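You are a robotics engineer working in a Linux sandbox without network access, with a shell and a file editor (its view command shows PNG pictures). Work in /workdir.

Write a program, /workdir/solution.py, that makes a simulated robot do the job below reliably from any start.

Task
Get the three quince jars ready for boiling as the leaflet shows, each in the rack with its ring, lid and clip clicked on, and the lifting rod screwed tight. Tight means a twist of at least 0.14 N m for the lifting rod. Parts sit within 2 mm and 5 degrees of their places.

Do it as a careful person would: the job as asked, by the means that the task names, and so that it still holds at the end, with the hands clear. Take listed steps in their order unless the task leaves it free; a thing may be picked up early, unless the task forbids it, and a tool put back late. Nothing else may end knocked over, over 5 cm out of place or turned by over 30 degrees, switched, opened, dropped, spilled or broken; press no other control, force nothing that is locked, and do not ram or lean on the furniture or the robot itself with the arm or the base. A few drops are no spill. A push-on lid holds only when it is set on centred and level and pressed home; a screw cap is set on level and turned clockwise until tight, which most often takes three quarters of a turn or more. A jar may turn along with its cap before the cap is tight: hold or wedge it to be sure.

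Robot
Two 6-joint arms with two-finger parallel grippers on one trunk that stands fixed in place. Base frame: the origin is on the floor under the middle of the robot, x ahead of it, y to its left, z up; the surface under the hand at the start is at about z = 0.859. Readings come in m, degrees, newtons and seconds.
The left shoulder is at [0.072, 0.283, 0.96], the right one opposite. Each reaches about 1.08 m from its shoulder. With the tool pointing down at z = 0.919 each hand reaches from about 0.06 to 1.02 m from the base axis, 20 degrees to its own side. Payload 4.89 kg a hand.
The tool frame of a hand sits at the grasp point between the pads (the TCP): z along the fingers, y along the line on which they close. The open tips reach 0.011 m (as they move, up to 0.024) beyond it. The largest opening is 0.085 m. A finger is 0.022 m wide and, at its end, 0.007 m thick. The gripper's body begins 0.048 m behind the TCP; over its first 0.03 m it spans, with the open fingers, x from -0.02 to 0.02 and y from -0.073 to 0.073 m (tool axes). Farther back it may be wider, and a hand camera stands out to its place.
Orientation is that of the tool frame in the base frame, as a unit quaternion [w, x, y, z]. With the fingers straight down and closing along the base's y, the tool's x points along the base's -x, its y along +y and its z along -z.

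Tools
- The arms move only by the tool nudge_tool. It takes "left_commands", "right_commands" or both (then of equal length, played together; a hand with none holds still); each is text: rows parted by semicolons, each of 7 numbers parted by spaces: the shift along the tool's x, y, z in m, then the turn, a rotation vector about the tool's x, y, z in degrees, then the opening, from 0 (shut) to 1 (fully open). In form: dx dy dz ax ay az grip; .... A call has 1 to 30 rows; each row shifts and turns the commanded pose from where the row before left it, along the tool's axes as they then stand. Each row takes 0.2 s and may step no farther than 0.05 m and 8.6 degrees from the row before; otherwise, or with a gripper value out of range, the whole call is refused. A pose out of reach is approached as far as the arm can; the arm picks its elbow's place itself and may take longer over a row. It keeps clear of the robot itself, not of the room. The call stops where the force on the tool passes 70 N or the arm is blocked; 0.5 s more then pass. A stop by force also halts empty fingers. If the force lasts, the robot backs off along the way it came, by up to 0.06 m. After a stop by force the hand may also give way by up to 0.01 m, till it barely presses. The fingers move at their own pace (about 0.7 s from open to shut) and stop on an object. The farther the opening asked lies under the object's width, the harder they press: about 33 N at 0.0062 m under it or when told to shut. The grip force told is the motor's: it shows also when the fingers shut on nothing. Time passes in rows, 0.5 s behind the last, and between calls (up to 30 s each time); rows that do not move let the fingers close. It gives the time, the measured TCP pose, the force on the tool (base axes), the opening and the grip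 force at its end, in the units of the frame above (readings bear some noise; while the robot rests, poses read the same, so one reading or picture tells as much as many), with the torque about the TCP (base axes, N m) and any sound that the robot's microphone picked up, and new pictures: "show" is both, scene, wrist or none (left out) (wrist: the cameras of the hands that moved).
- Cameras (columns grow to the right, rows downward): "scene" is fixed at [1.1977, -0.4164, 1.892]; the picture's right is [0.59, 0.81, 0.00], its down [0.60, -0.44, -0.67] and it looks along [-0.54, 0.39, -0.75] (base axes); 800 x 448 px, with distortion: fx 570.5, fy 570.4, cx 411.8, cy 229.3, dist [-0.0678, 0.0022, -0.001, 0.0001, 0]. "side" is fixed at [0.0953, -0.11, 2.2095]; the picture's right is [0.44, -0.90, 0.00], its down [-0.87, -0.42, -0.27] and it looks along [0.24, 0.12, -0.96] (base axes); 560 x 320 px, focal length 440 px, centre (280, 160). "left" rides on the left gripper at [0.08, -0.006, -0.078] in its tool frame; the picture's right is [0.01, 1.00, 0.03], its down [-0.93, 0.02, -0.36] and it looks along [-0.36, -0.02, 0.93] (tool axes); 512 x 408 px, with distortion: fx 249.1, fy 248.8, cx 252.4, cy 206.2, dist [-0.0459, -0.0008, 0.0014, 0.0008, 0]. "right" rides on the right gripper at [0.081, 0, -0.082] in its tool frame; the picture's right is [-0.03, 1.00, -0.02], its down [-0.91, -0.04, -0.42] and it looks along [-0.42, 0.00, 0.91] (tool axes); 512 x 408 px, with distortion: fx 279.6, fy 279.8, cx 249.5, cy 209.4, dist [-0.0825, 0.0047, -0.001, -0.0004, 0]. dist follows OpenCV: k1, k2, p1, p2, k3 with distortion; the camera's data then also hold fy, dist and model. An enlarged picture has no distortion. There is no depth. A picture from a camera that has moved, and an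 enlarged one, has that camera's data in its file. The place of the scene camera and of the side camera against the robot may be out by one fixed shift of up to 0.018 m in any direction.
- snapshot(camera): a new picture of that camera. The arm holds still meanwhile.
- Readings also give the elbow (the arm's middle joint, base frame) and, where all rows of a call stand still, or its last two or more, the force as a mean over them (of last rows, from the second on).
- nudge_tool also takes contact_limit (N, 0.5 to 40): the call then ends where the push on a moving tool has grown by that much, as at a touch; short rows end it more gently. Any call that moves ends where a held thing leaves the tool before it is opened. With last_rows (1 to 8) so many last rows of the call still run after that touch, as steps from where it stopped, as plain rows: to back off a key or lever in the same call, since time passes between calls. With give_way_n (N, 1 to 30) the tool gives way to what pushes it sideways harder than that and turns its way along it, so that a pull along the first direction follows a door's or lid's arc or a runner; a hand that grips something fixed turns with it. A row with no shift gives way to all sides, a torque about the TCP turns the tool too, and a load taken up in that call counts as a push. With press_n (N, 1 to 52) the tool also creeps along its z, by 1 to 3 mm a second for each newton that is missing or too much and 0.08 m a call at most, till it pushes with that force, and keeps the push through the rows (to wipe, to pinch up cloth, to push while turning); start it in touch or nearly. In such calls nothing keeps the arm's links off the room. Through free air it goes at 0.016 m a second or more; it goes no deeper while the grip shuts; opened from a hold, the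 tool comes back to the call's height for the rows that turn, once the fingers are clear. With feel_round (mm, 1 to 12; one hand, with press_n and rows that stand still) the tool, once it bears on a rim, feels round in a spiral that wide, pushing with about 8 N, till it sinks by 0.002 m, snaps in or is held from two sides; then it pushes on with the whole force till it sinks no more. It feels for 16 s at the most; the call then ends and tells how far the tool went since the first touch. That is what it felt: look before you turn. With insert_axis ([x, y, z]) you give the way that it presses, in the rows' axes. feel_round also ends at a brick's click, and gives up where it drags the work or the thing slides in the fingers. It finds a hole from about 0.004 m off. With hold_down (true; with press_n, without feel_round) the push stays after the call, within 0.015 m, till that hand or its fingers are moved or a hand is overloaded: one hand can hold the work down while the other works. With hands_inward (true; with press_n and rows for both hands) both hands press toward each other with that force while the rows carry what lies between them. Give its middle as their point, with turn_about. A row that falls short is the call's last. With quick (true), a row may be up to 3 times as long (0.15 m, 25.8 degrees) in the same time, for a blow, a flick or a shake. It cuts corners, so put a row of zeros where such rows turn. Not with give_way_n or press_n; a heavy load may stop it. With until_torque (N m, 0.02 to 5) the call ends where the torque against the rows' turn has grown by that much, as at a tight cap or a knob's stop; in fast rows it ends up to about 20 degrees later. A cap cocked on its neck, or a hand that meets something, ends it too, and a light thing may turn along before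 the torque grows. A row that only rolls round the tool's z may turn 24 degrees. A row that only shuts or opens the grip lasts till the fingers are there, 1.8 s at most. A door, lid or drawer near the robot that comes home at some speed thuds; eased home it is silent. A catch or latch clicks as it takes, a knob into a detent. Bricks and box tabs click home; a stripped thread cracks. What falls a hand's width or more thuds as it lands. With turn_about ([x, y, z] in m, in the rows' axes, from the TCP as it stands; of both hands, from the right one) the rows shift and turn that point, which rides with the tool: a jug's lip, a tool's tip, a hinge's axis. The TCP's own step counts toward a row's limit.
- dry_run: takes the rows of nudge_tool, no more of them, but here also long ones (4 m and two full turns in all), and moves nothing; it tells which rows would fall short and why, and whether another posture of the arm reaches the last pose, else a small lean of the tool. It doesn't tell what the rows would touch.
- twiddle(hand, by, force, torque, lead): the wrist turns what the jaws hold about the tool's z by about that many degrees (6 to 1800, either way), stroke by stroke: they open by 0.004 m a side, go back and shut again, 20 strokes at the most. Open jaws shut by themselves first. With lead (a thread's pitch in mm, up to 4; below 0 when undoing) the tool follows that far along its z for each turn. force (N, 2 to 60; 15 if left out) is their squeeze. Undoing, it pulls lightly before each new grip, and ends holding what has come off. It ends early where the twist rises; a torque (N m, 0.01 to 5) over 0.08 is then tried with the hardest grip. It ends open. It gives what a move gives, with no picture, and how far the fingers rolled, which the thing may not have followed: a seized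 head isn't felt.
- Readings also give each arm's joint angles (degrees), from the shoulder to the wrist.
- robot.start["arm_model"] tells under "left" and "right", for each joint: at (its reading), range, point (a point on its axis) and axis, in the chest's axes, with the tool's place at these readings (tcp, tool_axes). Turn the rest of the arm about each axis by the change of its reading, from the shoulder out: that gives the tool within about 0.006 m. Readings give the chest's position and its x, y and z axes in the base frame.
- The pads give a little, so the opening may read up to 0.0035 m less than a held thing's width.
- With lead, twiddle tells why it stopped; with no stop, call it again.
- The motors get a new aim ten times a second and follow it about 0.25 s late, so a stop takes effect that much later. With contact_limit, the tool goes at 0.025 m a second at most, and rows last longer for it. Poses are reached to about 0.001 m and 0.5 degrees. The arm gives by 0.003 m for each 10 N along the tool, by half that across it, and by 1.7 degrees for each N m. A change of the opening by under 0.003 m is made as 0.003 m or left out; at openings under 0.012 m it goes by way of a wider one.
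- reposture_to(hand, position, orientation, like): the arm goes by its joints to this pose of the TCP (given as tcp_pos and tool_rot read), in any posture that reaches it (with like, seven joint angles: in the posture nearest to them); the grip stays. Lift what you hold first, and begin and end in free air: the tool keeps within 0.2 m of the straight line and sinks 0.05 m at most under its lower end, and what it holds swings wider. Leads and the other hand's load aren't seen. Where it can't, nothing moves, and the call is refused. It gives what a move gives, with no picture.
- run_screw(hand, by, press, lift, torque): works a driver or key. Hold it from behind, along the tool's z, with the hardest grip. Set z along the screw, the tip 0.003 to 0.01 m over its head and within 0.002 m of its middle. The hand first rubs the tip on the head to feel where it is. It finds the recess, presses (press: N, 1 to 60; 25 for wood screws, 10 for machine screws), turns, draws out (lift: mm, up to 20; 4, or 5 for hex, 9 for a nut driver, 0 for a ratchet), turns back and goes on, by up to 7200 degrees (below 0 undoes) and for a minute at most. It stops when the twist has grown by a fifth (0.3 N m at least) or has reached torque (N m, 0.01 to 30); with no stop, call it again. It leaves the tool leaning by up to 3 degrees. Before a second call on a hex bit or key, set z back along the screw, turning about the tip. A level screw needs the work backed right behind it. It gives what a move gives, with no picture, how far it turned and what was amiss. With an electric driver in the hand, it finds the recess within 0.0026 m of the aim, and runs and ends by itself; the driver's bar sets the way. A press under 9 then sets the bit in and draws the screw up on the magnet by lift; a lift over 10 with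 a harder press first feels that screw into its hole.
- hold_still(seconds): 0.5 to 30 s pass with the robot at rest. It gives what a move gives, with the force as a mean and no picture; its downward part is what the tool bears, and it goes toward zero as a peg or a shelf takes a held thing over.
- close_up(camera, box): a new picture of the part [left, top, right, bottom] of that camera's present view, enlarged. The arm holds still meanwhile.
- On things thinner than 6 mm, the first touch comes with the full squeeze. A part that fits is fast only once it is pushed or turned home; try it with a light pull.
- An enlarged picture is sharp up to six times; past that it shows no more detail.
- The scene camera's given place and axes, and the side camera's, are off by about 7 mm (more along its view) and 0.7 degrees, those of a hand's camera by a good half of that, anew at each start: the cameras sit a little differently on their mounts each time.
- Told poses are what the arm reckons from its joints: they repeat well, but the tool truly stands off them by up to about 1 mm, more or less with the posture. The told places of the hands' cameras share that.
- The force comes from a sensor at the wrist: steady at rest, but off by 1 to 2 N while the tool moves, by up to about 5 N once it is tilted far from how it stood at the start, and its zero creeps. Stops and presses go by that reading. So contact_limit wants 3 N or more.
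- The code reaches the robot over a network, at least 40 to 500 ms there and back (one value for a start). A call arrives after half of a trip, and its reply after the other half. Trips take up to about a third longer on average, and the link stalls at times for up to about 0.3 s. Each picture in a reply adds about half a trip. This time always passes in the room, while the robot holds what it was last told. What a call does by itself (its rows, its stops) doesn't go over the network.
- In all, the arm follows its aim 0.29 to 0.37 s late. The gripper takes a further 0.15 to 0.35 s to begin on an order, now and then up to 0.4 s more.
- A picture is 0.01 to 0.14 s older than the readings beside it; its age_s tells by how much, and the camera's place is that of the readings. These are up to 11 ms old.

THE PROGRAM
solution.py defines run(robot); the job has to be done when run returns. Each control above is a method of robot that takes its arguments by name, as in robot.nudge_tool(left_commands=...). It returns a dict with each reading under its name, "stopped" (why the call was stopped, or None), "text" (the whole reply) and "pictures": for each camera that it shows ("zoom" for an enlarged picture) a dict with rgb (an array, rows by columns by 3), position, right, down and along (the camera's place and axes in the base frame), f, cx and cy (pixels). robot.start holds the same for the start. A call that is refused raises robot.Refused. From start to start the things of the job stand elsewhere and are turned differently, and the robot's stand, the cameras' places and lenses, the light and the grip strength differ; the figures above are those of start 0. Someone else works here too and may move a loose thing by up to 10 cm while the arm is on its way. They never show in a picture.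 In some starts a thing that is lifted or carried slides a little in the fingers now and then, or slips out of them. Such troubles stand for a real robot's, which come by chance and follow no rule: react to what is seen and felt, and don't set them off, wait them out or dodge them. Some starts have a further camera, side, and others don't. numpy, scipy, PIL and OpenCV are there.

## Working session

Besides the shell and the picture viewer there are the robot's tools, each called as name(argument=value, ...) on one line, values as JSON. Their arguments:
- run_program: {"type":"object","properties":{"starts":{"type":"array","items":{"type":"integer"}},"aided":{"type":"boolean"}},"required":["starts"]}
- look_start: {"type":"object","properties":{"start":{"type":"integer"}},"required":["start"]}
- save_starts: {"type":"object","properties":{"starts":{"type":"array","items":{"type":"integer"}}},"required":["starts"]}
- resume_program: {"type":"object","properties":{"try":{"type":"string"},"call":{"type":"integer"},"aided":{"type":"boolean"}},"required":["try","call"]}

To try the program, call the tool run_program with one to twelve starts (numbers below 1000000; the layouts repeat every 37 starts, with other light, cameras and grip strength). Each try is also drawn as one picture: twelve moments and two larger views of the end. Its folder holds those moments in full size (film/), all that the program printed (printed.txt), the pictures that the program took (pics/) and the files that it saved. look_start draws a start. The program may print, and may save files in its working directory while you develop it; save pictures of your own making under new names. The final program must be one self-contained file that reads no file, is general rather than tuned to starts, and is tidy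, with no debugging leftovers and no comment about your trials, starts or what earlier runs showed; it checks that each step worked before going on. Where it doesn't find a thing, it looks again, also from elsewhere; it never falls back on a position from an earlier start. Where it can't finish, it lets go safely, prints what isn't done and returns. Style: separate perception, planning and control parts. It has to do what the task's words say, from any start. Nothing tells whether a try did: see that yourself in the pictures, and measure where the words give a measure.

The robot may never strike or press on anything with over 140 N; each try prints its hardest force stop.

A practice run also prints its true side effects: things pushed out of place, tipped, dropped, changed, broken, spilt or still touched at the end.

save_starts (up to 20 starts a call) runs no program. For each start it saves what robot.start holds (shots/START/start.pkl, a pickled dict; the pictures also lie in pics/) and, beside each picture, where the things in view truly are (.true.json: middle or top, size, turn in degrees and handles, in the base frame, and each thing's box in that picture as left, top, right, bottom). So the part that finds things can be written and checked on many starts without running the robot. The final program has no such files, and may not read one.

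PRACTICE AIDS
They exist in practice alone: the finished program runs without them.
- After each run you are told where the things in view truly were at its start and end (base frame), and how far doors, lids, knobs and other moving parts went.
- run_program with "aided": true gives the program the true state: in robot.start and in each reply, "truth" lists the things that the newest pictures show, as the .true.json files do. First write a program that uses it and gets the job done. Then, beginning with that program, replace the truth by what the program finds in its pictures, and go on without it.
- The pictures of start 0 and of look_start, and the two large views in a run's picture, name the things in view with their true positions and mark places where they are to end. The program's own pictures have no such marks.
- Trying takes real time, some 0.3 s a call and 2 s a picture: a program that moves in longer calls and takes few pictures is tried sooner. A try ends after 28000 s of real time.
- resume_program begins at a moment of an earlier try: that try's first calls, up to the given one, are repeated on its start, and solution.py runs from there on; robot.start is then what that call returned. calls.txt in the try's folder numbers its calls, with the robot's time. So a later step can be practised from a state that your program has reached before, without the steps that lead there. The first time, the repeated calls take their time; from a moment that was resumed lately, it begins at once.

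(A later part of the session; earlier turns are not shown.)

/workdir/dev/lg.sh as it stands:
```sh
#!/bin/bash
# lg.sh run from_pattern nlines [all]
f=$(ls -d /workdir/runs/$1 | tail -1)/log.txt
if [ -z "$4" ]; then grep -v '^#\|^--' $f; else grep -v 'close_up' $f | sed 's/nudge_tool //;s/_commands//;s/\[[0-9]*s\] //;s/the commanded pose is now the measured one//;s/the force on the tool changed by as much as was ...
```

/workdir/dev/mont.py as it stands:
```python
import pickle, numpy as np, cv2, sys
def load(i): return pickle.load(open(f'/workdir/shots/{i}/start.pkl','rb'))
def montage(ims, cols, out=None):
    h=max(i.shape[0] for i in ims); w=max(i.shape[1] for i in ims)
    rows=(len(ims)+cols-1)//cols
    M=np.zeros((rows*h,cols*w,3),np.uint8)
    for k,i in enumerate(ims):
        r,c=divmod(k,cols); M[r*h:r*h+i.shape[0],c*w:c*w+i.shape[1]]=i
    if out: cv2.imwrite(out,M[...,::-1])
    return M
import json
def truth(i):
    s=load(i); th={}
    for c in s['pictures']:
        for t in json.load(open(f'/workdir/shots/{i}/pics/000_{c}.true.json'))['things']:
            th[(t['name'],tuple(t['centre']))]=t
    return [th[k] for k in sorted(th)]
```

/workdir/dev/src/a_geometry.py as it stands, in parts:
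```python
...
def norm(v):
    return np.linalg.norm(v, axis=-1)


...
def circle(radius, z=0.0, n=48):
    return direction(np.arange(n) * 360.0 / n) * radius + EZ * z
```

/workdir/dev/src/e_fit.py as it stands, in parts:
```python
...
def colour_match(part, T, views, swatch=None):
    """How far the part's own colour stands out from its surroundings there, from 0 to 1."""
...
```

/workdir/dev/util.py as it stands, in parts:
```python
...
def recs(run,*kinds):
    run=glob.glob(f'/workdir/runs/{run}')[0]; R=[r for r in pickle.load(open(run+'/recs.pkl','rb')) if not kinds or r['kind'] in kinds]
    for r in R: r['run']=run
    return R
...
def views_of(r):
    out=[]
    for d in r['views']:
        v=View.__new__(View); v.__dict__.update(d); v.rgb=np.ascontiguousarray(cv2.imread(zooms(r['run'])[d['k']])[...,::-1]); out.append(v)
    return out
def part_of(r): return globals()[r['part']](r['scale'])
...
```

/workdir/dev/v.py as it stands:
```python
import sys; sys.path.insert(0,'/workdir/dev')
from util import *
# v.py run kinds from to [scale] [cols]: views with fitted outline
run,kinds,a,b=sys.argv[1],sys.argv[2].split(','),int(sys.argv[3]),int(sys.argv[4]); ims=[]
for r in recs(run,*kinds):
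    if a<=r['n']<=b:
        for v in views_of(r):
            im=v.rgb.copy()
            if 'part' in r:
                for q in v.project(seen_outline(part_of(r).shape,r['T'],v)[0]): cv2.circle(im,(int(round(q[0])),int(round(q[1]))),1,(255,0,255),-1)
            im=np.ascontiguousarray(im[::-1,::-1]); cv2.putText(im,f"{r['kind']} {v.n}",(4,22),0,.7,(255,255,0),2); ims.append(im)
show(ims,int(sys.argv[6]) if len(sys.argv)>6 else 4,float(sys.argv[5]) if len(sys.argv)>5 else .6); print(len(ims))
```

run_program(starts=[20,21,22,23,24,28,30,31,32,34,35,36], aided=true)

```text
start 20: the program ran to its end; ended at 1762 s after 791 calls; force stops 0; side effects: none; picture: runs/026_start20/film.png
truly, at the start (base frame, m): bottling rack middle [0.652, 0.064, 0.87], turned -79.0 degrees; bottling jar middle [0.503, 0.367, 0.902], turned -100.0 degrees; rubber ring middle [0.686, -0.141, 0.876], turned -21.0 degrees; glass lid middle [0.62, -0.101, 0.874], turned -14.0 degrees; bottling jar middle [0.527, 0.458, 0.902], turned 51.0 degrees; rubber ring middle [0.675, -0.227, 0.876], turned -18.0 degrees; glass lid middle [0.561, -0.21, 0.874], turned -14.0 degrees; bottling jar middle [0.682, 0.311, 0.902], turned -135.0 degrees; rubber ring middle [0.672, -0.325, 0.876], turned 9.0 degrees; glass lid middle [0.53, -0.323, 0.874], turned 115.0 degrees; spring clip middle [0.509, 0.174, 0.861], turned -171.0 degrees; spring clip middle [0.763, 0.297, 0.873], turned 141.0 degrees; spring clip middle [0.609, 0.357, 0.873], turned -17.0 degrees; lifting rod middle [0.693, 0.405, 0.879], turned -173.0 degrees; bottling rack right board middle [0.617, -0.226, 0.865], turned -94.0 degrees; bottling rack left board middle [0.631, 0.323, 0.876], turned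 -93.0 degrees
truly, at the end (base frame, m): bottling rack middle [0.652, 0.064, 0.87], turned -79.0 degrees; bottling jar middle [0.634, 0.013, 0.898], turned -135.0 degrees; rubber ring middle [0.624, 0.106, 0.926], turned 11.0 degrees; glass lid middle [0.633, 0.013, 0.934], turned 14.0 degrees; bottling jar middle [0.618, 0.105, 0.898], turned 1.0 degrees; rubber ring middle [0.639, 0.014, 0.926], turned 15.0 degrees; glass lid middle [0.617, 0.105, 0.934], turned 7.0 degrees; bottling jar middle [0.705, 0.073, 0.898], turned -110.0 degrees; rubber ring middle [0.711, 0.075, 0.926], turned 11.0 degrees; glass lid middle [0.704, 0.073, 0.934], turned 166.0 degrees; spring clip middle [0.634, 0.013, 0.934], turned 102.0 degrees; spring clip middle [0.705, 0.073, 0.934], turned 101.0 degrees; spring clip middle [0.618, 0.105, 0.934], turned 101.0 degrees; lifting rod middle [0.652, 0.064, 0.945], turned -73.0 degrees; bottling rack left board middle [0.631, 0.323, 0.876], turned -93.0 degrees
truly, parts that move: fondue fork drawer slides from 0 (shut) to 361 (open) mm: 0 at the start, 0 to 0 on the way, 0 at the end; linen drawer slides from 0 (shut) to 361 (open) mm: 0 at the start, 0 to 0 on the way, 0 at the end
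All three jars are closed in the rack, and the lifting rod is tight.

start 21: the program ran to its end; ended at 1892 s after 878 calls; force stops 0; side effects: none; picture: runs/026_start21/film.png
truly, at the start (base frame, m): bottling rack middle [0.508, 0.156, 0.87], turned -73.0 degrees; bottling jar middle [0.684, 0.324, 0.896], turned 94.0 degrees; rubber ring middle [0.629, -0.019, 0.877], turned -171.0 degrees; glass lid middle [0.434, -0.028, 0.874], turned 39.0 degrees; bottling jar middle [0.455, 0.538, 0.902], turned 146.0 degrees; rubber ring middle [0.643, -0.105, 0.877], turned -165.0 degrees; glass lid middle [0.473, -0.142, 0.874], turned 16.0 degrees; bottling jar middle [0.719, 0.405, 0.882], turned 97.0 degrees; rubber ring middle [0.651, -0.196, 0.877], turned 5.0 degrees; glass lid middle [0.501, -0.221, 0.874], turned -178.0 degrees; spring clip middle [0.377, 0.499, 0.873], turned 170.0 degrees; spring clip middle [0.576, 0.492, 0.873], turned -17.0 degrees; spring clip middle [0.486, 0.453, 0.873], turned -157.0 degrees; lifting rod middle [0.377, 0.385, 0.873], turned -122.0 degrees; bottling rack left board middle [0.505, 0.429, 0.876], turned -83.0 degrees; bottling rack right board middle [0.572, -0.115, 0.866], turned -84.0 degrees
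truly, at the end (base frame, m): bottling rack middle [0.508, 0.155, 0.87], turned -74.0 degrees; bottling jar middle [0.47, 0.192, 0.899], turned 110.0 degrees; rubber ring middle [0.476, 0.193, 0.926], turned 16.0 degrees; glass lid middle [0.559, 0.171, 0.934], turned 36.0 degrees; bottling jar middle [0.559, 0.171, 0.899], turned 28.0 degrees; rubber ring middle [0.564, 0.172, 0.926], turned 16.0 degrees; glass lid middle [0.47, 0.192, 0.934], turned 46.0 degrees; bottling jar middle [0.496, 0.104, 0.899], turned 142.0 degrees; rubber ring middle [0.501, 0.105, 0.926], turned 17.0 degrees; glass lid middle [0.495, 0.104, 0.934], turned -134.0 degrees; spring clip middle [0.559, 0.171, 0.934], turned 106.0 degrees; spring clip middle [0.496, 0.104, 0.934], turned 107.0 degrees; spring clip middle [0.47, 0.192, 0.934], turned 106.0 degrees; lifting rod middle [0.508, 0.155, 0.944], turned -133.0 degrees; bottling rack left board middle [0.505, 0.429, 0.876], turned -83.0 degrees
Trying again: the lid does not go down on its seat.
Trying again: the lid does not go down on its seat.
Trying again: the lid needs a new grip.
All three jars are closed in the rack, and the lifting rod is tight.

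start 22: the program ran to its end; ended at 1616 s after 805 calls; force stops 0; side effects: none; picture: runs/026_start22/film.png
truly, at the start (base frame, m): bottling rack middle [0.625, -0.026, 0.882], turned -100.0 degrees; bottling jar middle [0.562, 0.358, 0.916], turned -95.0 degrees; rubber ring middle [0.721, -0.187, 0.889], turned -5.0 degrees; glass lid middle [0.534, -0.162, 0.886], turned 172.0 degrees; bottling jar middle [0.632, 0.355, 0.916], turned 148.0 degrees; rubber ring middle [0.711, -0.281, 0.889], turned -8.0 degrees; glass lid middle [0.575, -0.275, 0.886], turned -52.0 degrees; bottling jar middle [0.581, 0.249, 0.916], turned 48.0 degrees; rubber ring middle [0.701, -0.368, 0.889], turned -4.0 degrees; glass lid middle [0.597, -0.37, 0.886], turned 166.0 degrees; spring clip middle [0.802, 0.187, 0.902], turned -66.0 degrees; spring clip middle [0.744, 0.349, 0.885], turned -118.0 degrees; spring clip middle [0.862, 0.147, 0.885], turned -158.0 degrees; lifting rod middle [0.64, 0.23, 0.892], turned -144.0 degrees; bottling rack left board middle [0.695, 0.251, 0.888], turned -80.0 degrees; bottling rack right board middle [0.649, -0.272, 0.877], turned -95.0 degrees
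truly, at the end (base frame, m): bottling rack middle [0.625, -0.026, 0.882], turned -100.0 degrees; bottling jar middle [0.681, -0.036, 0.912], turned -136.0 degrees; rubber ring middle [0.687, -0.038, 0.941], turned -10.0 degrees; glass lid middle [0.681, -0.037, 0.949], turned 157.0 degrees; bottling jar middle [0.59, -0.069, 0.912], turned 142.0 degrees; rubber ring middle [0.613, 0.025, 0.941], turned -11.0 degrees; glass lid middle [0.59, -0.069, 0.949], turned -37.0 degrees; bottling jar middle [0.607, 0.026, 0.912], turned -3.0 degrees; rubber ring middle [0.596, -0.071, 0.941], turned -11.0 degrees; glass lid middle [0.607, 0.026, 0.949], turned -154.0 degrees; spring clip middle [0.681, -0.036, 0.949], turned -100.0 degrees; spring clip middle [0.607, 0.026, 0.949], turned 80.0 degrees; spring clip middle [0.59, -0.069, 0.949], turned 80.0 degrees; lifting rod middle [0.625, -0.026, 0.96], turned -45.0 degrees; bottling rack right board middle [0.649, -0.272, 0.877], turned -95.0 degrees
Trying again: the ring slipped out of the fingers.
Trying again: the ring slipped out of the fingers.
All three jars are closed in the rack, and the lifting rod is tight.

start 23: the program ran to its end; ended at 1725 s after 801 calls; force stops 0; side effects: none; picture: runs/026_start23/film.png
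truly, at the start (base frame, m): bottling rack middle [0.528, 0.116, 0.874], turned 22.0 degrees; bottling jar middle [0.433, 0.344, 0.907], turned 83.0 degrees; rubber ring middle [0.65, -0.048, 0.879], turned 1.0 degrees; glass lid middle [0.45, -0.057, 0.877], turned 52.0 degrees; bottling jar middle [0.485, 0.503, 0.907], turned 20.0 degrees; rubber ring middle [0.66, -0.134, 0.879], turned -175.0 degrees; glass lid middle [0.574, -0.129, 0.877], turned 5.0 degrees; bottling jar middle [0.528, 0.409, 0.907], turned -74.0 degrees; rubber ring middle [0.665, -0.222, 0.879], turned 175.0 degrees; glass lid middle [0.56, -0.223, 0.877], turned 2.0 degrees; spring clip middle [0.554, 0.27, 0.874], turned 9.0 degrees; spring clip middle [0.627, 0.511, 0.877], turned 140.0 degrees; spring clip middle [0.705, 0.395, 0.873], turned 153.0 degrees; lifting rod middle [0.575, 0.547, 0.878], turned 102.0 degrees; bottling rack left board middle [0.536, 0.41, 0.88], turned -83.0 degrees; bottling rack right board middle [0.591, -0.141, 0.868], turned -86.0 degrees
truly, at the end (base frame, m): bottling rack middle [0.527, 0.116, 0.874], turned 22.0 degrees; bottling jar middle [0.494, 0.071, 0.903], turned 31.0 degrees; rubber ring middle [0.491, 0.077, 0.932], turned 112.0 degrees; glass lid middle [0.582, 0.109, 0.94], turned 55.0 degrees; bottling jar middle [0.507, 0.168, 0.903], turned 23.0 degrees; rubber ring middle [0.58, 0.114, 0.932], turned 111.0 degrees; glass lid middle [0.495, 0.072, 0.94], turned 27.0 degrees; bottling jar middle [0.582, 0.109, 0.903], turned -106.0 degrees; rubber ring middle [0.504, 0.173, 0.932], turned 111.0 degrees; glass lid middle [0.507, 0.167, 0.94], turned 30.0 degrees; spring clip middle [0.494, 0.071, 0.94], turned 23.0 degrees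; spring clip middle [0.507, 0.168, 0.94], turned 22.0 degrees; spring clip middle [0.582, 0.109, 0.94], turned 23.0 degrees; lifting rod middle [0.527, 0.116, 0.951], turned -163.0 degrees; bottling rack left board middle [0.536, 0.41, 0.88], turned -83.0 degrees
truly, parts that move: fondue fork drawer slides from 0 (shut) to 361 (open) mm: 0 at the start, 0 to 0 on the way, 0 at the end; linen drawer slides from 0 (shut) to 361 (open) mm: 0 at the start, 0 to 0 on the way, 0 at the end
Trying again: the lid is no longer where it was.
All three jars are closed in the rack, and the lifting rod is tight.

start 24: the program ran to its end; ended at 2204 s after 921 calls; force stops 0; side effects: none; picture: runs/026_start24/film.png
truly, at the start (base frame, m): bottling rack middle [0.702, -0.051, 0.878], turned 169.0 degrees; bottling jar middle [0.537, 0.079, 0.889], turned 161.0 degrees; rubber ring middle [0.727, -0.203, 0.885], turned -178.0 degrees; glass lid middle [0.552, -0.229, 0.882], turned 144.0 degrees; bottling jar middle [0.785, 0.344, 0.909], turned 67.0 degrees; rubber ring middle [0.731, -0.291, 0.885], turned -1.0 degrees; glass lid middle [0.523, -0.339, 0.882], turned -9.0 degrees; bottling jar middle [0.702, 0.341, 0.909], turned 130.0 degrees; rubber ring middle [0.732, -0.377, 0.885], turned -26.0 degrees; glass lid middle [0.616, -0.36, 0.882], turned 42.0 degrees; spring clip middle [0.85, 0.202, 0.881], turned -151.0 degrees; spring clip middle [0.62, 0.17, 0.881], turned -95.0 degrees; spring clip middle [0.702, 0.256, 0.881], turned -169.0 degrees; lifting rod middle [0.711, 0.043, 0.876], turned 4.0 degrees; bottling rack left board middle [0.735, 0.233, 0.883], turned -93.0 degrees; bottling rack right board middle [0.663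, -0.287, 0.874], turned -91.0 degrees
truly, at the end (base frame, m): bottling rack middle [0.702, -0.051, 0.878], turned 169.0 degrees; bottling jar middle [0.663, -0.017, 0.905], turned -119.0 degrees; rubber ring middle [0.691, -0.109, 0.933], turned -104.0 degrees; glass lid middle [0.752, -0.034, 0.941], turned 163.0 degrees; bottling jar middle [0.692, -0.103, 0.905], turned 41.0 degrees; rubber ring middle [0.662, -0.023, 0.933], turned -102.0 degrees; glass lid middle [0.691, -0.103, 0.941], turned -5.0 degrees; bottling jar middle [0.752, -0.034, 0.905], turned 104.0 degrees; rubber ring middle [0.751, -0.04, 0.933], turned -101.0 degrees; glass lid middle [0.662, -0.017, 0.941], turned 67.0 degrees; spring clip middle [0.663, -0.017, 0.94], turned -11.0 degrees; spring clip middle [0.692, -0.103, 0.94], turned -11.0 degrees; spring clip middle [0.752, -0.034, 0.94], turned -11.0 degrees; lifting rod middle [0.702, -0.051, 0.951], turned 177.0 degrees; bottling rack right board middle [0.662, -0.288, 0.874], turned -91.0 degrees
All three jars are closed in the rack, and the lifting rod is tight.

start 28: the program ran to its end; ended at 1934 s after 795 calls; force stops 0; side effects: none; picture: runs/026_start28/film.png
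truly, at the start (base frame, m): bottling rack middle [0.575, 0.022, 0.873], turned 82.0 degrees; bottling jar middle [0.531, 0.363, 0.907], turned 54.0 degrees; rubber ring middle [0.663, -0.186, 0.879], turned 3.0 degrees; glass lid middle [0.531, -0.152, 0.877], turned 43.0 degrees; bottling jar middle [0.671, 0.397, 0.907], turned 146.0 degrees; rubber ring middle [0.661, -0.277, 0.879], turned 178.0 degrees; glass lid middle [0.474, -0.249, 0.877], turned 71.0 degrees; bottling jar middle [0.637, 0.326, 0.907], turned -138.0 degrees; rubber ring middle [0.661, -0.361, 0.879], turned -175.0 degrees; glass lid middle [0.569, -0.306, 0.877], turned -132.0 degrees; spring clip middle [0.755, 0.275, 0.876], turned -64.0 degrees; spring clip middle [0.704, 0.252, 0.876], turned -63.0 degrees; spring clip middle [0.732, 0.366, 0.876], turned 73.0 degrees; lifting rod middle [0.553, 0.223, 0.883], turned 6.0 degrees; bottling rack left board middle [0.623, 0.274, 0.879], turned -92.0 degrees; bottling rack right board middle [0.594, -0.274, 0.868], turned -90.0 degrees
truly, at the end (base frame, m): bottling rack middle [0.575, 0.022, 0.873], turned 82.0 degrees; bottling jar middle [0.61, 0.067, 0.903], turned 61.0 degrees; rubber ring middle [0.605, 0.067, 0.932], turned 171.0 degrees; glass lid middle [0.52, 0.03, 0.94], turned 60.0 degrees; bottling jar middle [0.521, 0.031, 0.903], turned 167.0 degrees; rubber ring middle [0.591, -0.029, 0.932], turned 170.0 degrees; glass lid middle [0.61, 0.067, 0.94], turned 99.0 degrees; bottling jar middle [0.597, -0.03, 0.903], turned 157.0 degrees; rubber ring middle [0.515, 0.032, 0.932], turned 172.0 degrees; glass lid middle [0.597, -0.029, 0.94], turned -111.0 degrees; spring clip middle [0.61, 0.067, 0.94], turned 81.0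 degrees; spring clip middle [0.597, -0.03, 0.94], turned 81.0 degrees; spring clip middle [0.521, 0.031, 0.94], turned 81.0 degrees; lifting rod middle [0.575, 0.022, 0.951], turned 142.0 degrees; bottling rack right board middle [0.594, -0.274, 0.868], turned -90.0 degrees; bottling rack left board middle [0.623, 0.274, 0.879], turned -92.0 degrees
All three jars are closed in the rack, and the lifting rod is tight.

start 30: the program ran to its end; ended at 865 s after 550 calls; force stops 0; side effects: none; picture: runs/026_start30/film.png
truly, at the start (base frame, m): bottling rack middle [0.733, 0.046, 0.87], turned 15.0 degrees; bottling jar middle [0.566, 0.345, 0.902], turned 65.0 degrees; rubber ring middle [0.767, -0.123, 0.876], turned -1.0 degrees; glass lid middle [0.627, -0.112, 0.874], turned 107.0 degrees; bottling jar middle [0.678, 0.465, 0.902], turned 175.0 degrees; rubber ring middle [0.774, -0.212, 0.876], turned -169.0 degrees; glass lid middle [0.649, -0.244, 0.874], turned -55.0 degrees; bottling jar middle [0.673, 0.353, 0.902], turned 82.0 degrees; rubber ring middle [0.775, -0.304, 0.876], turned -178.0 degrees; glass lid middle [0.663, -0.308, 0.874], turned -107.0 degrees; spring clip middle [0.804, 0.359, 0.869], turned 129.0 degrees; spring clip middle [0.547, 0.255, 0.873], turned -122.0 degrees; spring clip middle [0.828, 0.196, 0.861], turned -5.0 degrees; lifting rod middle [0.579, 0.45, 0.873], turned -143.0 degrees; bottling rack right board middle [0.703, -0.214, 0.865], turned -90.0 degrees; bottling rack left board middle [0.651, 0.341, 0.876], turned -89.0 degrees
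truly, at the end (base frame, m): bottling rack middle [0.733, 0.046, 0.87], turned 15.0 degrees; bottling jar middle [0.784, 0.032, 0.898], turned 45.0 degrees; rubber ring middle [0.767, -0.123, 0.876], turned -1.0 degrees; glass lid middle [0.627, -0.112, 0.874], turned 107.0 degrees; bottling jar middle [0.719, 0.098, 0.898], turned 155.0 degrees; rubber ring middle [0.774, -0.212, 0.876], turned -169.0 degrees; glass lid middle [0.649, -0.244, 0.874], turned -55.0 degrees; bottling jar middle [0.673, 0.353, 0.902], turned 82.0 degrees; rubber ring middle [0.775, -0.304, 0.876], turned -178.0 degrees; glass lid middle [0.663, -0.308, 0.874], turned -107.0 degrees; spring clip middle [0.804, 0.359, 0.869], turned 129.0 degrees; spring clip middle [0.547, 0.255, 0.873], turned -122.0 degrees; spring clip middle [0.828, 0.196, 0.861], turned -5.0 degrees; lifting rod middle [0.577, 0.45, 0.873], turned -133.0 degrees; bottling rack left board middle [0.651, 0.341, 0.876], turned -89.0 degrees
Trying again: the jar does not sit right.
Trying again: the jar does not sit right.
Trying again: the jar does not sit right.
Trying again: the jar does not sit right.
Trying again: the jar does not sit right.
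Trying again: the jar does not sit right.
Trying again: the jar does not sit right.
Trying again: the jar does not sit right.
Giving up: too many tries have failed.
Not fitted: jar, jar, ring, ring, ring, lid, lid, lid, clip, clip, clip, rod

start 31: the program ran to its end; ended at 1840 s after 903 calls; force stops 0; side effects: none; picture: runs/026_start31/film.png
truly, at the start (base frame, m): bottling rack middle [0.649, 0.074, 0.869], turned 90.0 degrees; bottling jar middle [0.559, 0.446, 0.902], turned -51.0 degrees; rubber ring middle [0.65, -0.105, 0.876], turned 178.0 degrees; glass lid middle [0.464, -0.124, 0.873], turned -18.0 degrees; bottling jar middle [0.636, 0.351, 0.902], turned 56.0 degrees; rubber ring middle [0.646, -0.195, 0.876], turned 169.0 degrees; glass lid middle [0.533, -0.156, 0.873], turned 61.0 degrees; bottling jar middle [0.565, 0.215, 0.902], turned -152.0 degrees; rubber ring middle [0.636, -0.28, 0.876], turned 178.0 degrees; glass lid middle [0.515, -0.286, 0.873], turned -145.0 degrees; spring clip middle [0.778, 0.334, 0.872], turned -147.0 degrees; spring clip middle [0.728, 0.436, 0.872], turned -8.0 degrees; spring clip middle [0.749, 0.213, 0.888], turned 25.0 degrees; lifting rod middle [0.616, 0.41, 0.878], turned -164.0 degrees; bottling rack right board middle [0.58, -0.188, 0.864], turned -95.0 degrees; hazelnut cup middle [0.741, -0.439, 0.891], turned -126.0 degrees
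truly, at the end (base frame, m): bottling rack middle [0.649, 0.074, 0.869], turned 90.0 degrees; bottling jar middle [0.677, 0.025, 0.898], turned -108.0 degrees; rubber ring middle [0.671, 0.026, 0.927], turned 179.0 degrees; glass lid middle [0.594, 0.075, 0.935], turned -23.0 degrees; bottling jar middle [0.593, 0.075, 0.898], turned 42.0 degrees; rubber ring middle [0.672, 0.122, 0.927], turned 178.0 degrees; glass lid middle [0.677, 0.025, 0.935], turned 76.0 degrees; bottling jar middle [0.678, 0.123, 0.898], turned 177.0 degrees; rubber ring middle [0.587, 0.074, 0.927], turned 178.0 degrees; glass lid middle [0.678, 0.122, 0.935], turned -110.0 degrees; spring clip middle [0.678, 0.123, 0.935], turned 89.0 degrees; spring clip middle [0.593, 0.075, 0.935], turned 90.0 degrees; spring clip middle [0.677, 0.025, 0.935], turned -89.0 degrees; lifting rod middle [0.649, 0.074, 0.946], turned -141.0 degrees; bottling rack left board middle [0.637, 0.319, 0.875], turned -90.0 degrees
All three jars are closed in the rack, and the lifting rod is tight.

start 32: the program ran to its end; ended at 1300 s after 774 calls; force stops 0; side effects: pj clip is still touched; picture: runs/026_start32/film.png
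truly, at the start (base frame, m): bottling rack middle [0.683, -0.018, 0.867], turned -82.0 degrees; bottling jar middle [0.55, 0.347, 0.899], turned -80.0 degrees; rubber ring middle [0.762, -0.182, 0.875], turned 7.0 degrees; glass lid middle [0.568, -0.222, 0.872], turned -110.0 degrees; bottling jar middle [0.563, 0.193, 0.899], turned -41.0 degrees; rubber ring middle [0.764, -0.272, 0.875], turned 180.0 degrees; glass lid middle [0.688, -0.284, 0.872], turned -124.0 degrees; bottling jar middle [0.755, 0.402, 0.899], turned -70.0 degrees; rubber ring middle [0.764, -0.358, 0.875], turned 4.0 degrees; glass lid middle [0.686, -0.357, 0.872], turned 70.0 degrees; spring clip middle [0.808, 0.233, 0.87], turned 134.0 degrees; spring clip middle [0.714, 0.272, 0.87], turned -41.0 degrees; spring clip middle [0.836, 0.147, 0.859], turned 25.0 degrees; lifting rod middle [0.761, 0.15, 0.933], turned 9.0 degrees; bottling rack left board middle [0.673, 0.262, 0.873], turned -79.0 degrees; bottling rack right board middle [0.699, -0.272, 0.863], turned -89.0 degrees
truly, at the end (base frame, m): bottling rack middle [0.683, -0.018, 0.867], turned -82.0 degrees; bottling jar middle [0.664, -0.068, 0.895], turned -102.0 degrees; rubber ring middle [0.656, 0.025, 0.923], turned 8.0 degrees; glass lid middle [0.734, -0.01, 0.931], turned -93.0 degrees; bottling jar middle [0.651, 0.024, 0.895], turned -63.0 degrees; rubber ring middle [0.74, -0.01, 0.923], turned 7.0 degrees; glass lid middle [0.65, 0.024, 0.931], turned -85.0 degrees; bottling jar middle [0.735, -0.01, 0.895], turned -92.0 degrees; rubber ring middle [0.669, -0.067, 0.923], turned 9.0 degrees; glass lid middle [0.663, -0.068, 0.931], turned 73.0 degrees; spring clip middle [0.695, 0.151, 1.052], turned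 0.0 degrees; spring clip middle [0.735, -0.01, 0.931], turned 99.0 degrees; spring clip middle [0.836, 0.147, 0.859], turned 25.0 degrees; lifting rod middle [0.761, 0.15, 0.933], turned 9.0 degrees; bottling rack left board middle [0.673, 0.262, 0.873], turned -79.0 degrees; juice glass middle [0.838, 0.448, 0.897], turned 126.0 degrees
Trying again: the left hand can't get a view of the rack.
Trying again: the left hand can't get a view of the rack.
Trying again: the right hand has fallen short.
Trying again: the right hand has fallen short.
Trying again: the right hand has fallen short.
Trying again: the right hand has fallen short.
Trying again: the right hand has fallen short.
Trying again: the right hand has fallen short.
Giving up: too many tries have failed.
While clearing away: the right hand has fallen short.
Not fitted: clip, clip, rod

start 34: the program ran to its end; ended at 2004 s after 934 calls; force stops 0; side effects: none; picture: runs/026_start34/film.png
truly, at the start (base frame, m): bottling rack middle [0.549, 0.066, 0.869], turned -94.0 degrees; bottling jar middle [0.594, 0.421, 0.902], turned 95.0 degrees; rubber ring middle [0.56, -0.123, 0.876], turned -14.0 degrees; glass lid middle [0.468, -0.111, 0.873], turned -18.0 degrees; bottling jar middle [0.698, 0.335, 0.895], turned -178.0 degrees; rubber ring middle [0.543, -0.219, 0.876], turned 161.0 degrees; glass lid middle [0.464, -0.206, 0.873], turned -77.0 degrees; bottling jar middle [0.69, 0.255, 0.895], turned 142.0 degrees; rubber ring middle [0.532, -0.308, 0.876], turned 178.0 degrees; glass lid middle [0.355, -0.245, 0.873], turned -95.0 degrees; spring clip middle [0.446, 0.4, 0.872], turned 94.0 degrees; spring clip middle [0.404, 0.338, 0.872], turned 160.0 degrees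; spring clip middle [0.38, 0.247, 0.872], turned 23.0 degrees; lifting rod middle [0.457, 0.467, 0.872], turned -174.0 degrees; bottling rack left board middle [0.525, 0.332, 0.875], turned -96.0 degrees; bottling rack right board middle [0.483, -0.207, 0.864], turned -98.0 degrees
truly, at the end (base frame, m): bottling rack middle [0.549, 0.066, 0.869], turned -94.0 degrees; bottling jar middle [0.526, 0.116, 0.898], turned 63.0 degrees; rubber ring middle [0.525, 0.021, 0.927], turned -3.0 degrees; glass lid middle [0.526, 0.116, 0.935], turned -25.0 degrees; bottling jar middle [0.519, 0.021, 0.898], turned 146.0 degrees; rubber ring middle [0.61, 0.062, 0.927], turned -4.0 degrees; glass lid middle [0.518, 0.021, 0.935], turned -61.0 degrees; bottling jar middle [0.604, 0.062, 0.898], turned 97.0 degrees; rubber ring middle [0.532, 0.115, 0.927], turned -5.0 degrees; glass lid middle [0.605, 0.063, 0.935], turned -90.0 degrees; spring clip middle [0.519, 0.021, 0.935], turned 85.0 degrees; spring clip middle [0.604, 0.062, 0.935], turned 85.0 degrees; spring clip middle [0.526, 0.116, 0.935], turned 86.0 degrees; lifting rod middle [0.549, 0.066, 0.945], turned -149.0 degrees; bottling rack left board middle [0.525, 0.332, 0.875], turned -96.0 degrees; hazelnut cup middle [0.638, -0.426, 0.892], turned -125.0 degrees
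truly, parts that move: nutcracker lever turns from 0 (shut) to 62 (open) degrees: -0 at the start, -0 to -0 on the way, -0 at the end
Trying again: the jar slipped out of the fingers.
All three jars are closed in the rack, and the lifting rod is tight.

start 35: the program ran to its end; ended at 1945 s after 832 calls; force stops 0; side effects: none; picture: runs/026_start35/film.png
truly, at the start (base frame, m): bottling rack middle [0.635, 0.044, 0.883], turned 157.0 degrees; bottling jar middle [0.712, 0.314, 0.917], turned -65.0 degrees; rubber ring middle [0.673, -0.162, 0.889], turned -4.0 degrees; glass lid middle [0.505, -0.166, 0.887], turned -110.0 degrees; bottling jar middle [0.666, 0.393, 0.917], turned 25.0 degrees; rubber ring middle [0.664, -0.247, 0.889], turned -24.0 degrees; glass lid middle [0.462, -0.244, 0.887], turned -94.0 degrees; bottling jar middle [0.79, 0.347, 0.917], turned 165.0 degrees; rubber ring middle [0.653, -0.331, 0.889], turned 178.0 degrees; glass lid middle [0.531, -0.255, 0.887], turned -24.0 degrees; spring clip middle [0.647, 0.322, 0.886], turned 68.0 degrees; spring clip middle [0.589, 0.381, 0.886], turned 2.0 degrees; spring clip middle [0.733, 0.249, 0.886], turned 26.0 degrees; lifting rod middle [0.555, 0.322, 0.888], turned -171.0 degrees; bottling rack left board middle [0.679, 0.289, 0.889], turned -94.0 degrees; bottling rack right board middle [0.591, -0.238, 0.878], turned -97.0 degrees
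truly, at the end (base frame, m): bottling rack middle [0.636, 0.044, 0.883], turned 157.0 degrees; bottling jar middle [0.691, 0.05, 0.913], turned -154.0 degrees; rubber ring middle [0.601, 0.082, 0.942], turned -115.0 degrees; glass lid middle [0.604, 0.088, 0.95], turned -93.0 degrees; bottling jar middle [0.603, 0.088, 0.913], turned -9.0 degrees; rubber ring middle [0.612, -0.013, 0.942], turned -115.0 degrees; glass lid middle [0.692, 0.051, 0.95], turned -66.0 degrees; bottling jar middle [0.615, -0.007, 0.913], turned 142.0 degrees; rubber ring middle [0.689, 0.044, 0.942], turned -113.0 degrees; glass lid middle [0.615, -0.007, 0.95], turned 0.0 degrees; spring clip middle [0.603, 0.088, 0.95], turned -23.0 degrees; spring clip middle [0.691, 0.05, 0.95], turned -23.0 degrees; spring clip middle [0.615, -0.007, 0.95], turned -23.0 degrees; lifting rod middle [0.636, 0.044, 0.961], turned 146.0 degrees; bottling rack right board middle [0.591, -0.238, 0.878], turned -97.0 degrees
Trying again: the ring did not come between the fingers as planned.
All three jars are closed in the rack, and the lifting rod is tight.

start 36: the program ran to its end; ended at 1934 s after 945 calls; force stops 0; side effects: none; picture: runs/026_start36/film.png
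truly, at the start (base frame, m): bottling rack middle [0.48, 0.114, 0.865], turned -81.0 degrees; bottling jar middle [0.542, 0.414, 0.898], turned 18.0 degrees; rubber ring middle [0.572, -0.063, 0.872], turned 175.0 degrees; glass lid middle [0.399, -0.009, 0.87], turned -10.0 degrees; bottling jar middle [0.46, 0.522, 0.898], turned 39.0 degrees; rubber ring middle [0.562, -0.154, 0.872], turned -3.0 degrees; glass lid middle [0.462, -0.115, 0.87], turned 106.0 degrees; bottling jar middle [0.685, 0.483, 0.898], turned 47.0 degrees; rubber ring middle [0.557, -0.251, 0.872], turned 175.0 degrees; glass lid middle [0.388, -0.224, 0.87], turned 10.0 degrees; spring clip middle [0.641, 0.339, 0.868], turned -10.0 degrees; spring clip middle [0.528, 0.5, 0.868], turned -107.0 degrees; spring clip middle [0.688, 0.237, 0.87], turned 36.0 degrees; lifting rod middle [0.388, 0.43, 0.869], turned 158.0 degrees; hazelnut cup middle [0.653, -0.382, 0.888], turned -124.0 degrees; bottling rack left board middle [0.543, 0.4, 0.871], turned -105.0 degrees
truly, at the end (base frame, m): bottling rack middle [0.48, 0.112, 0.865], turned -82.0 degrees; bottling jar middle [0.535, 0.12, 0.894], turned -14.0 degrees; rubber ring middle [0.465, 0.061, 0.923], turned 8.0 degrees; glass lid middle [0.446, 0.156, 0.931], turned -132.0 degrees; bottling jar middle [0.446, 0.157, 0.894], turned -40.0 degrees; rubber ring middle [0.541, 0.122, 0.923], turned 9.0 degrees; glass lid middle [0.459, 0.06, 0.931], turned 120.0 degrees; bottling jar middle [0.459, 0.06, 0.894], turned -20.0 degrees; rubber ring middle [0.451, 0.158, 0.923], turned 16.0 degrees; glass lid middle [0.535, 0.12, 0.931], turned 14.0 degrees; spring clip middle [0.459, 0.06, 0.931], turned 98.0 degrees; spring clip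 middle [0.446, 0.157, 0.931], turned 97.0 degrees; spring clip middle [0.535, 0.12, 0.931], turned 99.0 degrees; lifting rod middle [0.48, 0.112, 0.942], turned -52.0 degrees; bottling rack left board middle [0.543, 0.4, 0.871], turned -105.0 degrees; hazelnut cup middle [0.653, -0.382, 0.888], turned -124.0 degrees
truly, parts that move: fondue fork drawer slides from 0 (shut) to 361 (open) mm: 0 at the start, 0 to 0 on the way, 0 at the end; linen drawer slides from 0 (shut) to 361 (open) mm: 0 at the start, 0 to 0 on the way, 0 at the end
Trying again: the ring slipped out of the fingers.
Trying again: the lid slipped out of the fingers.
All three jars are closed in the rack, and the lifting rod is tight.
```

```bash
cd /workdir && cp -r dev/src dev/old/src026; dev/lg.sh 026_start30 '== jar' 200 | grep -i 'seated' | cut -c1-120 | head -5;  dev/lg.sh 026_start32 '== clip' 60 | tail -42 | cut -c1-140; python3 - <<'E'
import sys; sys.path.insert(0,'/workdir/dev')
from util import *
print([r['n'] for r in recs('026_start30','seated')])
E
```

```text
== SEATED jar True free 0.71 [-0.0,-0.2,-0.3] 0deg col 0.65 | place tilt 0 yaw 160 ERR [0.5,-0.8,1.5] true tilt 0 yaw 44
== SEATED jar False free 0.75 [0.4,-0.6,-0.3] 0deg col 0.36 | place tilt 0 yaw 90 ERR [-0.8,-0.1,2.4] true tilt 0 yaw 13
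== SEATED jar False free 0.73 [0.1,0.4,-0.4] 0deg col 0.37 | place tilt 0 yaw 135 ERR [0.1,-1.1,2.3] true tilt 0 yaw 129
== SEATED jar False free 0.74 [0.1,0.1,-0.4] 0deg col 0.37 | place tilt 0 yaw -0 ERR [0.1,-1.1,2.2] true tilt 0 yaw 128
== SEATED jar False free 0.72 [-0.1,-0.2,-0.4] 0deg col 0.38 | place tilt 0 yaw 180 ERR [0.0,-1.1,2.2] true tilt 0 yaw 1
== clip 0 call 668 cpu 180
== inspect left clip [0.7134,0.2734,0.8736]
== seen clip score 0.75 [0.65,0.65,0.69,0.76,0.77] col 1.00 tilt 90 yaw -41 ERR [-0.6,1.1,0.3] true tilt 90 yaw -41
== grip cost 1.6 placing False w 60 open 76 lean 0 roll 50 room 12.4
== confirm [0.3,-0.4,0.0]
== handover [0.6828,0.1824,1.0175] [0.0,-0.705,-0.7092] True
== held score 0.81 [0.73,0.69,0.8,0.74] d [0.5,0.6,-0.2] [0.1,-0.3,-0.5] tilt 45 yaw 0 ERR [0.4,-0.1,-0.3] true tilt 45 yaw 0
== held score 0.75 [0.75,0.65] d [-0.5,-0.0,0.6] [0.9,-0.2,0.1] tilt 1 yaw 98 ERR [0.0,-0.0,-0.6] true tilt 1 yaw 98
== held score 0.77 [0.73,0.7] d [-0.3,0.1,-0.4] [0.2,-0.0,0.1] tilt 0 yaw 98 ERR [-0.8,-0.1,-0.5] true tilt 0 yaw 98
== lowered,high by 1.6
== clip 2 call 724 cpu 206
== inspect left clip [0.808,0.2336,0.8694]
== seen clip score 0.72 [0.66,0.62,0.63,0.79] col 1.00 tilt 90 yaw 134 ERR [-0.1,0.2,0.2] true tilt 90 yaw 134
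== grip cost 2.8 placing False w 60 open 76 lean 20 roll -138 room 8.5
== confirm [0.3,0.1,0.0]
== handover [0.6823,0.1823,1.0311] [0.0,-0.5917,-0.8062] True
== held score 0.83 [0.72,0.79,0.78,0.73] d [-0.6,0.6,0.3] [-0.2,-0.2,-0.0] tilt 41 yaw -25 ERR [-0.3,0.1,-0.3] true tilt 41 yaw -25
!! SETBACK the left hand can't get a view of the rack
== clip 2 call 764 cpu 218
!! SETBACK the left hand can't get a view of the rack
== clip 2 call 767 cpu 218
!! SETBACK the right hand has fallen short
== clip 2 call 768 cpu 219
!! SETBACK the right hand has fallen short
== clip 2 call 769 cpu 219
!! SETBACK the right hand has fallen short
== clip 2 call 770 cpu 219
!! SETBACK the right hand has fallen short
== clip 2 call 771 cpu 219
!! SETBACK the right hand has fallen short
== clip 2 call 772 cpu 219
!! SETBACK the right hand has fallen short
!! SETBACK too many tries have failed
!! SETBACK the right hand has fallen short
[212, 256, 296, 340, 381, 424, 464, 504, 548]
```

```bash
cd /workdir && W=330 dev/lg.sh 026_start32 '#758' 16 all; python3 dev/v.py 026_start30 seated 200 300 0.5 3; python3 - <<'E'
import sys; sys.path.insert(0,'/workdir/dev')
from util import *
a=cv2.imread('view/m.png'); f=sorted(glob.glob('runs/026_start32/film/*'));print(f[-4:]); b=cv2.imread(f[-1]); b=cv2.resize(b,(a.shape[1],int(b.shape[0]*a.shape[1]/b.shape[1]))); cv2.imwrite('view/m.png',np.vstack([a,b]))
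E
```

```text
#758 t=1271.0 {'right': 1} p=[0.6732,0.1491,1.0452] F=[-1.9,-0.5,2.5] M=[-0.17,-0.09,-0.14] w=0.0112 ff=33.4
#759 t=1272.4 {'left': 1} p=[0.6827,0.1815,1.0308] F=[1.4,1.0,-0.7] M=[-0.19,0.15,-0.15] w=0.076 ff=0.1
#760 t=1274.3 {'left': 6} p=[0.6821,0.2294,1.0959] F=[1.4,0.5,-1.1] M=[-0.17,0.16,-0.16] w=0.076 ff=0.1
#761 t=1277.9 {'left': 12} p=[0.4208,0.4203,1.2209] F=[-0.4,0.1,-0.5] M=[-0.01,-0.05,-0.03] w=0.0848 ff=0.0
-- placing right 0.4904 180
#762 t=1283.9 {'right': 25} p=[0.6628,-0.0581,1.0569] F=[2.4,0.5,0.4] M=[-0.02,0.28,-0.17] w=0.0112 ff=32.7
!! SETBACK the left hand can't get a view of the rack
== clip 2 call 764 cpu 218
-- placing right 0.4904 180
-- placing left 0.7654 180
-- placing right 0.4904 180
#765 t=1286.3 {'right': 3} p=[0.6628,-0.058,1.0567] F=[2.3,0.5,0.5] M=[-0.02,0.27,-0.16] w=0.0112 ff=33.2
!! SETBACK the left hand can't get a view of the rack
== clip 2 call 767 cpu 218
#768 t=1292.3 {'right': 29} p=[0.6767,0.1447,1.0961] F=[1.4,0.1,0.9] M=[-0.02,0.19,0.01] w=0.0112 ff=32.8 | right hand out of reach,approached as far as the arm can: row 22 (row 22: joint 3 at its end (1 is at the shoulder); short by 0.024 m and 0.0 degrees)
!! SETBACK the right hand has fallen short
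6
['runs/026_start32/film/08_785s.png', 'runs/026_start32/film/09_918s.png', 'runs/026_start32/film/10_1143s.png', 'runs/026_start32/film/11_1300s.png']
```

View /workdir/view/m.png

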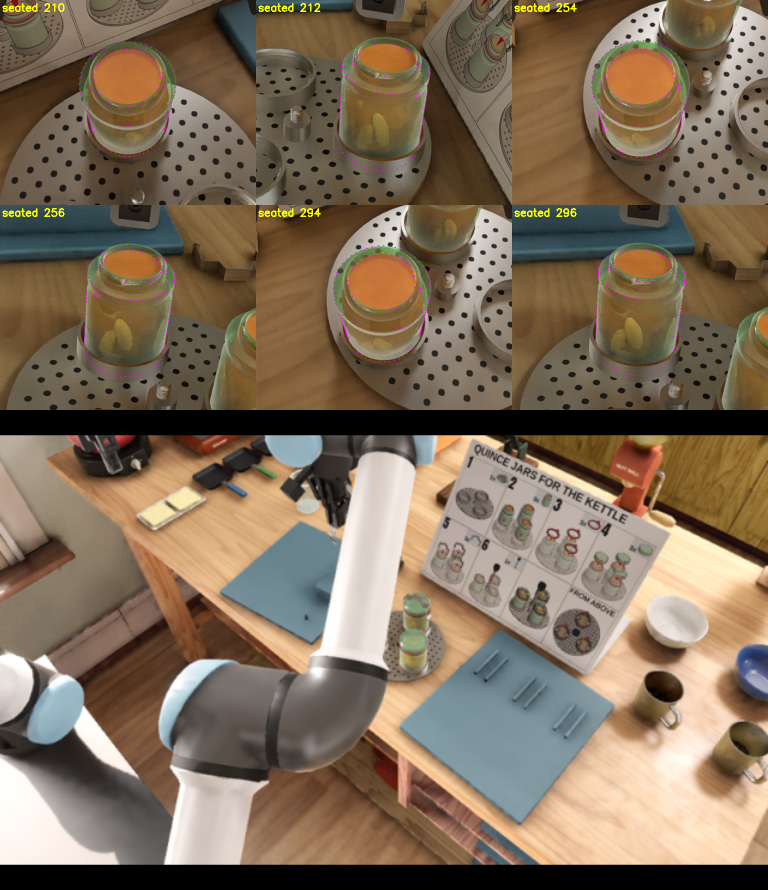

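```bash
cd /workdir && cat dev/t_grip.py | head -20; cat > dev/t_cs.py <<'E'
import re,glob,collections,sys
import numpy as np
D=collections.defaultdict(list)
for f in sorted(sum((glob.glob(f'runs/{g}/log.txt') for g in sys.argv[1:]),[])):
    for l in open(f):
        m=re.match(r'== (seen|SEATED) (\w+) .*?(?:score|free) ([\d.]+) .*col ([\d.]+).*ERR (\[[^\]]*\])',l)
        if m: D[m[1],m[2],np.linalg.norm(eval(m[5]))<4].append((float(m[3]),float(m[4]),f[6:8]+':'+f.split('/')[1][9:]))
for k in sorted(D):
    v=D[k]; 
    if k[2]: print(*k,len(v),'low score',sorted(v)[:3],'low col',sorted(set(v),key=lambda x:x[1])[:60:6][:6])
    else: print(*k,len(v),sorted(set(v))[::-1][:8])
E
python3 dev/t_cs.py '01[6-9]_*' '02*' | tr -d "'" | sed 's/, / /g'
```

```text
import sys; sys.path.insert(0,'/workdir/dev')
from util import *
class FH:
    def __init__(s,name,n=0):
        st=load(n); s.name=name; s.arm=Arm(st['arm_model'][name],np.array(st['chest position'])); s.side=1 if name=='left' else -1; s.load=None; s.width=.085
    boxes=Hand.boxes
def setup(run,n=None):
    R=recs(run); S=[r for r in R if r['kind']=='sighting' and (n is None or r['n']<=n)][-1]; st=[r for r in R if r['kind']=='state' and r['n']<=S['n']][-1]
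    P=Planner(); P.table=S['table']; P.tall=st['tall']; return S,st,P,part_of(S)
SEATED jar True 127 low score [(0.68 1.0 26:32) (0.69 1.0 20:1) (0.69 1.0 21:1)] low col [(0.74 0.09 21:10) (0.79 0.33 20:8) (0.72 0.38 26:30) (0.75 0.43 21:15) (0.79 0.6 22:19) (0.74 0.68 26:28)]
SEATED lid True 115 low score [(0.63 1.0 26:24) (0.64 0.1 21:4) (0.64 0.17 21:4)] low col [(0.65 0.02 21:4) (0.65 0.13 21:4) (0.66 0.71 21:10) (0.65 0.83 18:15) (0.71 0.9 21:9) (0.7 0.97 18:33)]
SEATED ring False 1 [(0.54 0.0 21:7)]
SEATED ring True 110 low score [(0.66 0.81 20:15) (0.68 0.8 21:15) (0.69 0.77 20:15)] low col [(0.71 0.35 26:20) (0.69 0.77 20:15) (0.74 0.82 18:33) (0.72 0.89 21:10) (0.71 0.99 21:15) (0.69 1.0 21:4)]
seen clip False 132 [(0.47 1.0 20:27) (0.46 1.0 20:27) (0.45 1.0 20:27) (0.44 1.0 20:27) (0.44 1.0 18:15) (0.43 1.0 20:27) (0.43 1.0 18:15) (0.42 1.0 20:27)]
seen clip True 130 low score [(0.6 1.0 21:11) (0.61 1.0 21:5) (0.62 1.0 22:16)] low col [(0.6 1.0 21:11) (0.73 1.0 17:2) (0.76 1.0 26:34) (0.72 1.0 18:15) (0.77 1.0 26:36) (0.72 1.0 26:21)]
seen jar False 3 [(0.67 1.0 20:8) (0.43 0.62 21:5) (0.38 0.63 21:5)]
seen jar True 152 low score [(0.55 1.0 22:18) (0.58 1.0 26:21) (0.6 1.0 22:14)] low col [(0.79 0.39 26:30) (0.8 0.65 26:35) (0.75 0.74 26:30) (0.8 0.84 21:10) (0.81 0.96 26:21) (0.82 1.0 26:23)]
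seen lid False 31 [(0.64 1.0 20:27) (0.62 1.0 26:34) (0.62 1.0 26:32) (0.62 1.0 26:31) (0.62 1.0 17:0) (0.62 1.0 16:0) (0.61 1.0 26:36) (0.61 1.0 17:29)]
seen lid True 152 low score [(0.47 1.0 20:27) (0.49 1.0 22:19) (0.52 1.0 26:21)] low col [(0.76 0.61 22:19) (0.67 1.0 20:6) (0.64 1.0 21:5) (0.72 1.0 16:2) (0.62 1.0 26:28) (0.64 1.0 20:6)]
seen ring False 4 [(0.74 1.0 22:19) (0.58 0.0 22:4) (0.55 0.0 22:4) (0.38 0.31 22:4)]
seen ring True 162 low score [(0.74 1.0 18:26) (0.75 1.0 26:31) (0.76 1.0 18:26)] low col [(0.84 1.0 20:8) (0.79 1.0 21:10) (0.81 1.0 26:22) (0.84 1.0 20:27) (0.77 1.0 26:36) (0.8 1.0 26:23)]
seen rod True 35 low score [(0.52 1.0 17:0) (0.54 1.0 26:23) (0.55 1.0 26:34)] low col [(0.58 0.91 26:22) (0.54 1.0 26:23) (0.59 1.0 26:31) (0.64 1.0 26:21) (0.56 1.0 22:12) (0.56 1.0 17:29)]
```

```bash
cd /workdir && cat > /tmp/t.py <<'E'
import sys; sys.path.insert(0,'/workdir/dev')
from util import *
out={}
for run in sorted(glob.glob('runs/02[0126]_*')):
  for r in recs(run[5:],'sighting','seated'):
    if r['part']!='jar': continue
    p=out.setdefault(('p',r['scale']),None) or part_of(r); out['p',r['scale']]=p; V=views_of(r); s=r['scale']
    row=[]
    for sw in (None,circle(.024,.061,24)*s,np.vstack([circle(.024,.061,12),circle(.019,.07,12)])*s):
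        row.append(colour_match(p,r['T'],V,sw) if r['kind']=='sighting' else max(colour_match(p,r['T'],[v],sw) for v in V))
    out.setdefault(r['kind'],[]).append(row)
for k in('sighting','seated'): print(k,np.sort(out[k],0)[:14].T.round(2))
E
python3 /tmp/t.py
```

```text
sighting [[0.39 0.44 0.52 0.58 0.58 0.65 0.65 0.65 0.67 0.68 0.7  0.74 0.74 0.74]
 [0.76 0.83 0.91 0.97 0.98 1.   1.   1.   1.   1.   1.   1.   1.   1.  ]
 [0.86 0.86 0.93 0.96 0.97 1.   1.   1.   1.   1.   1.   1.   1.   1.  ]]
seated [[0.36 0.39 0.4  0.4  0.41 0.41 0.42 0.45 0.69 0.8  0.81 0.82 0.95 0.95]
 [1.   1.   1.   1.   1.   1.   1.   1.   1.   1.   1.   1.   1.   1.  ]
 [1.   1.   1.   1.   1.   1.   1.   1.   1.   1.   1.   1.   1.   1.  ]]
```

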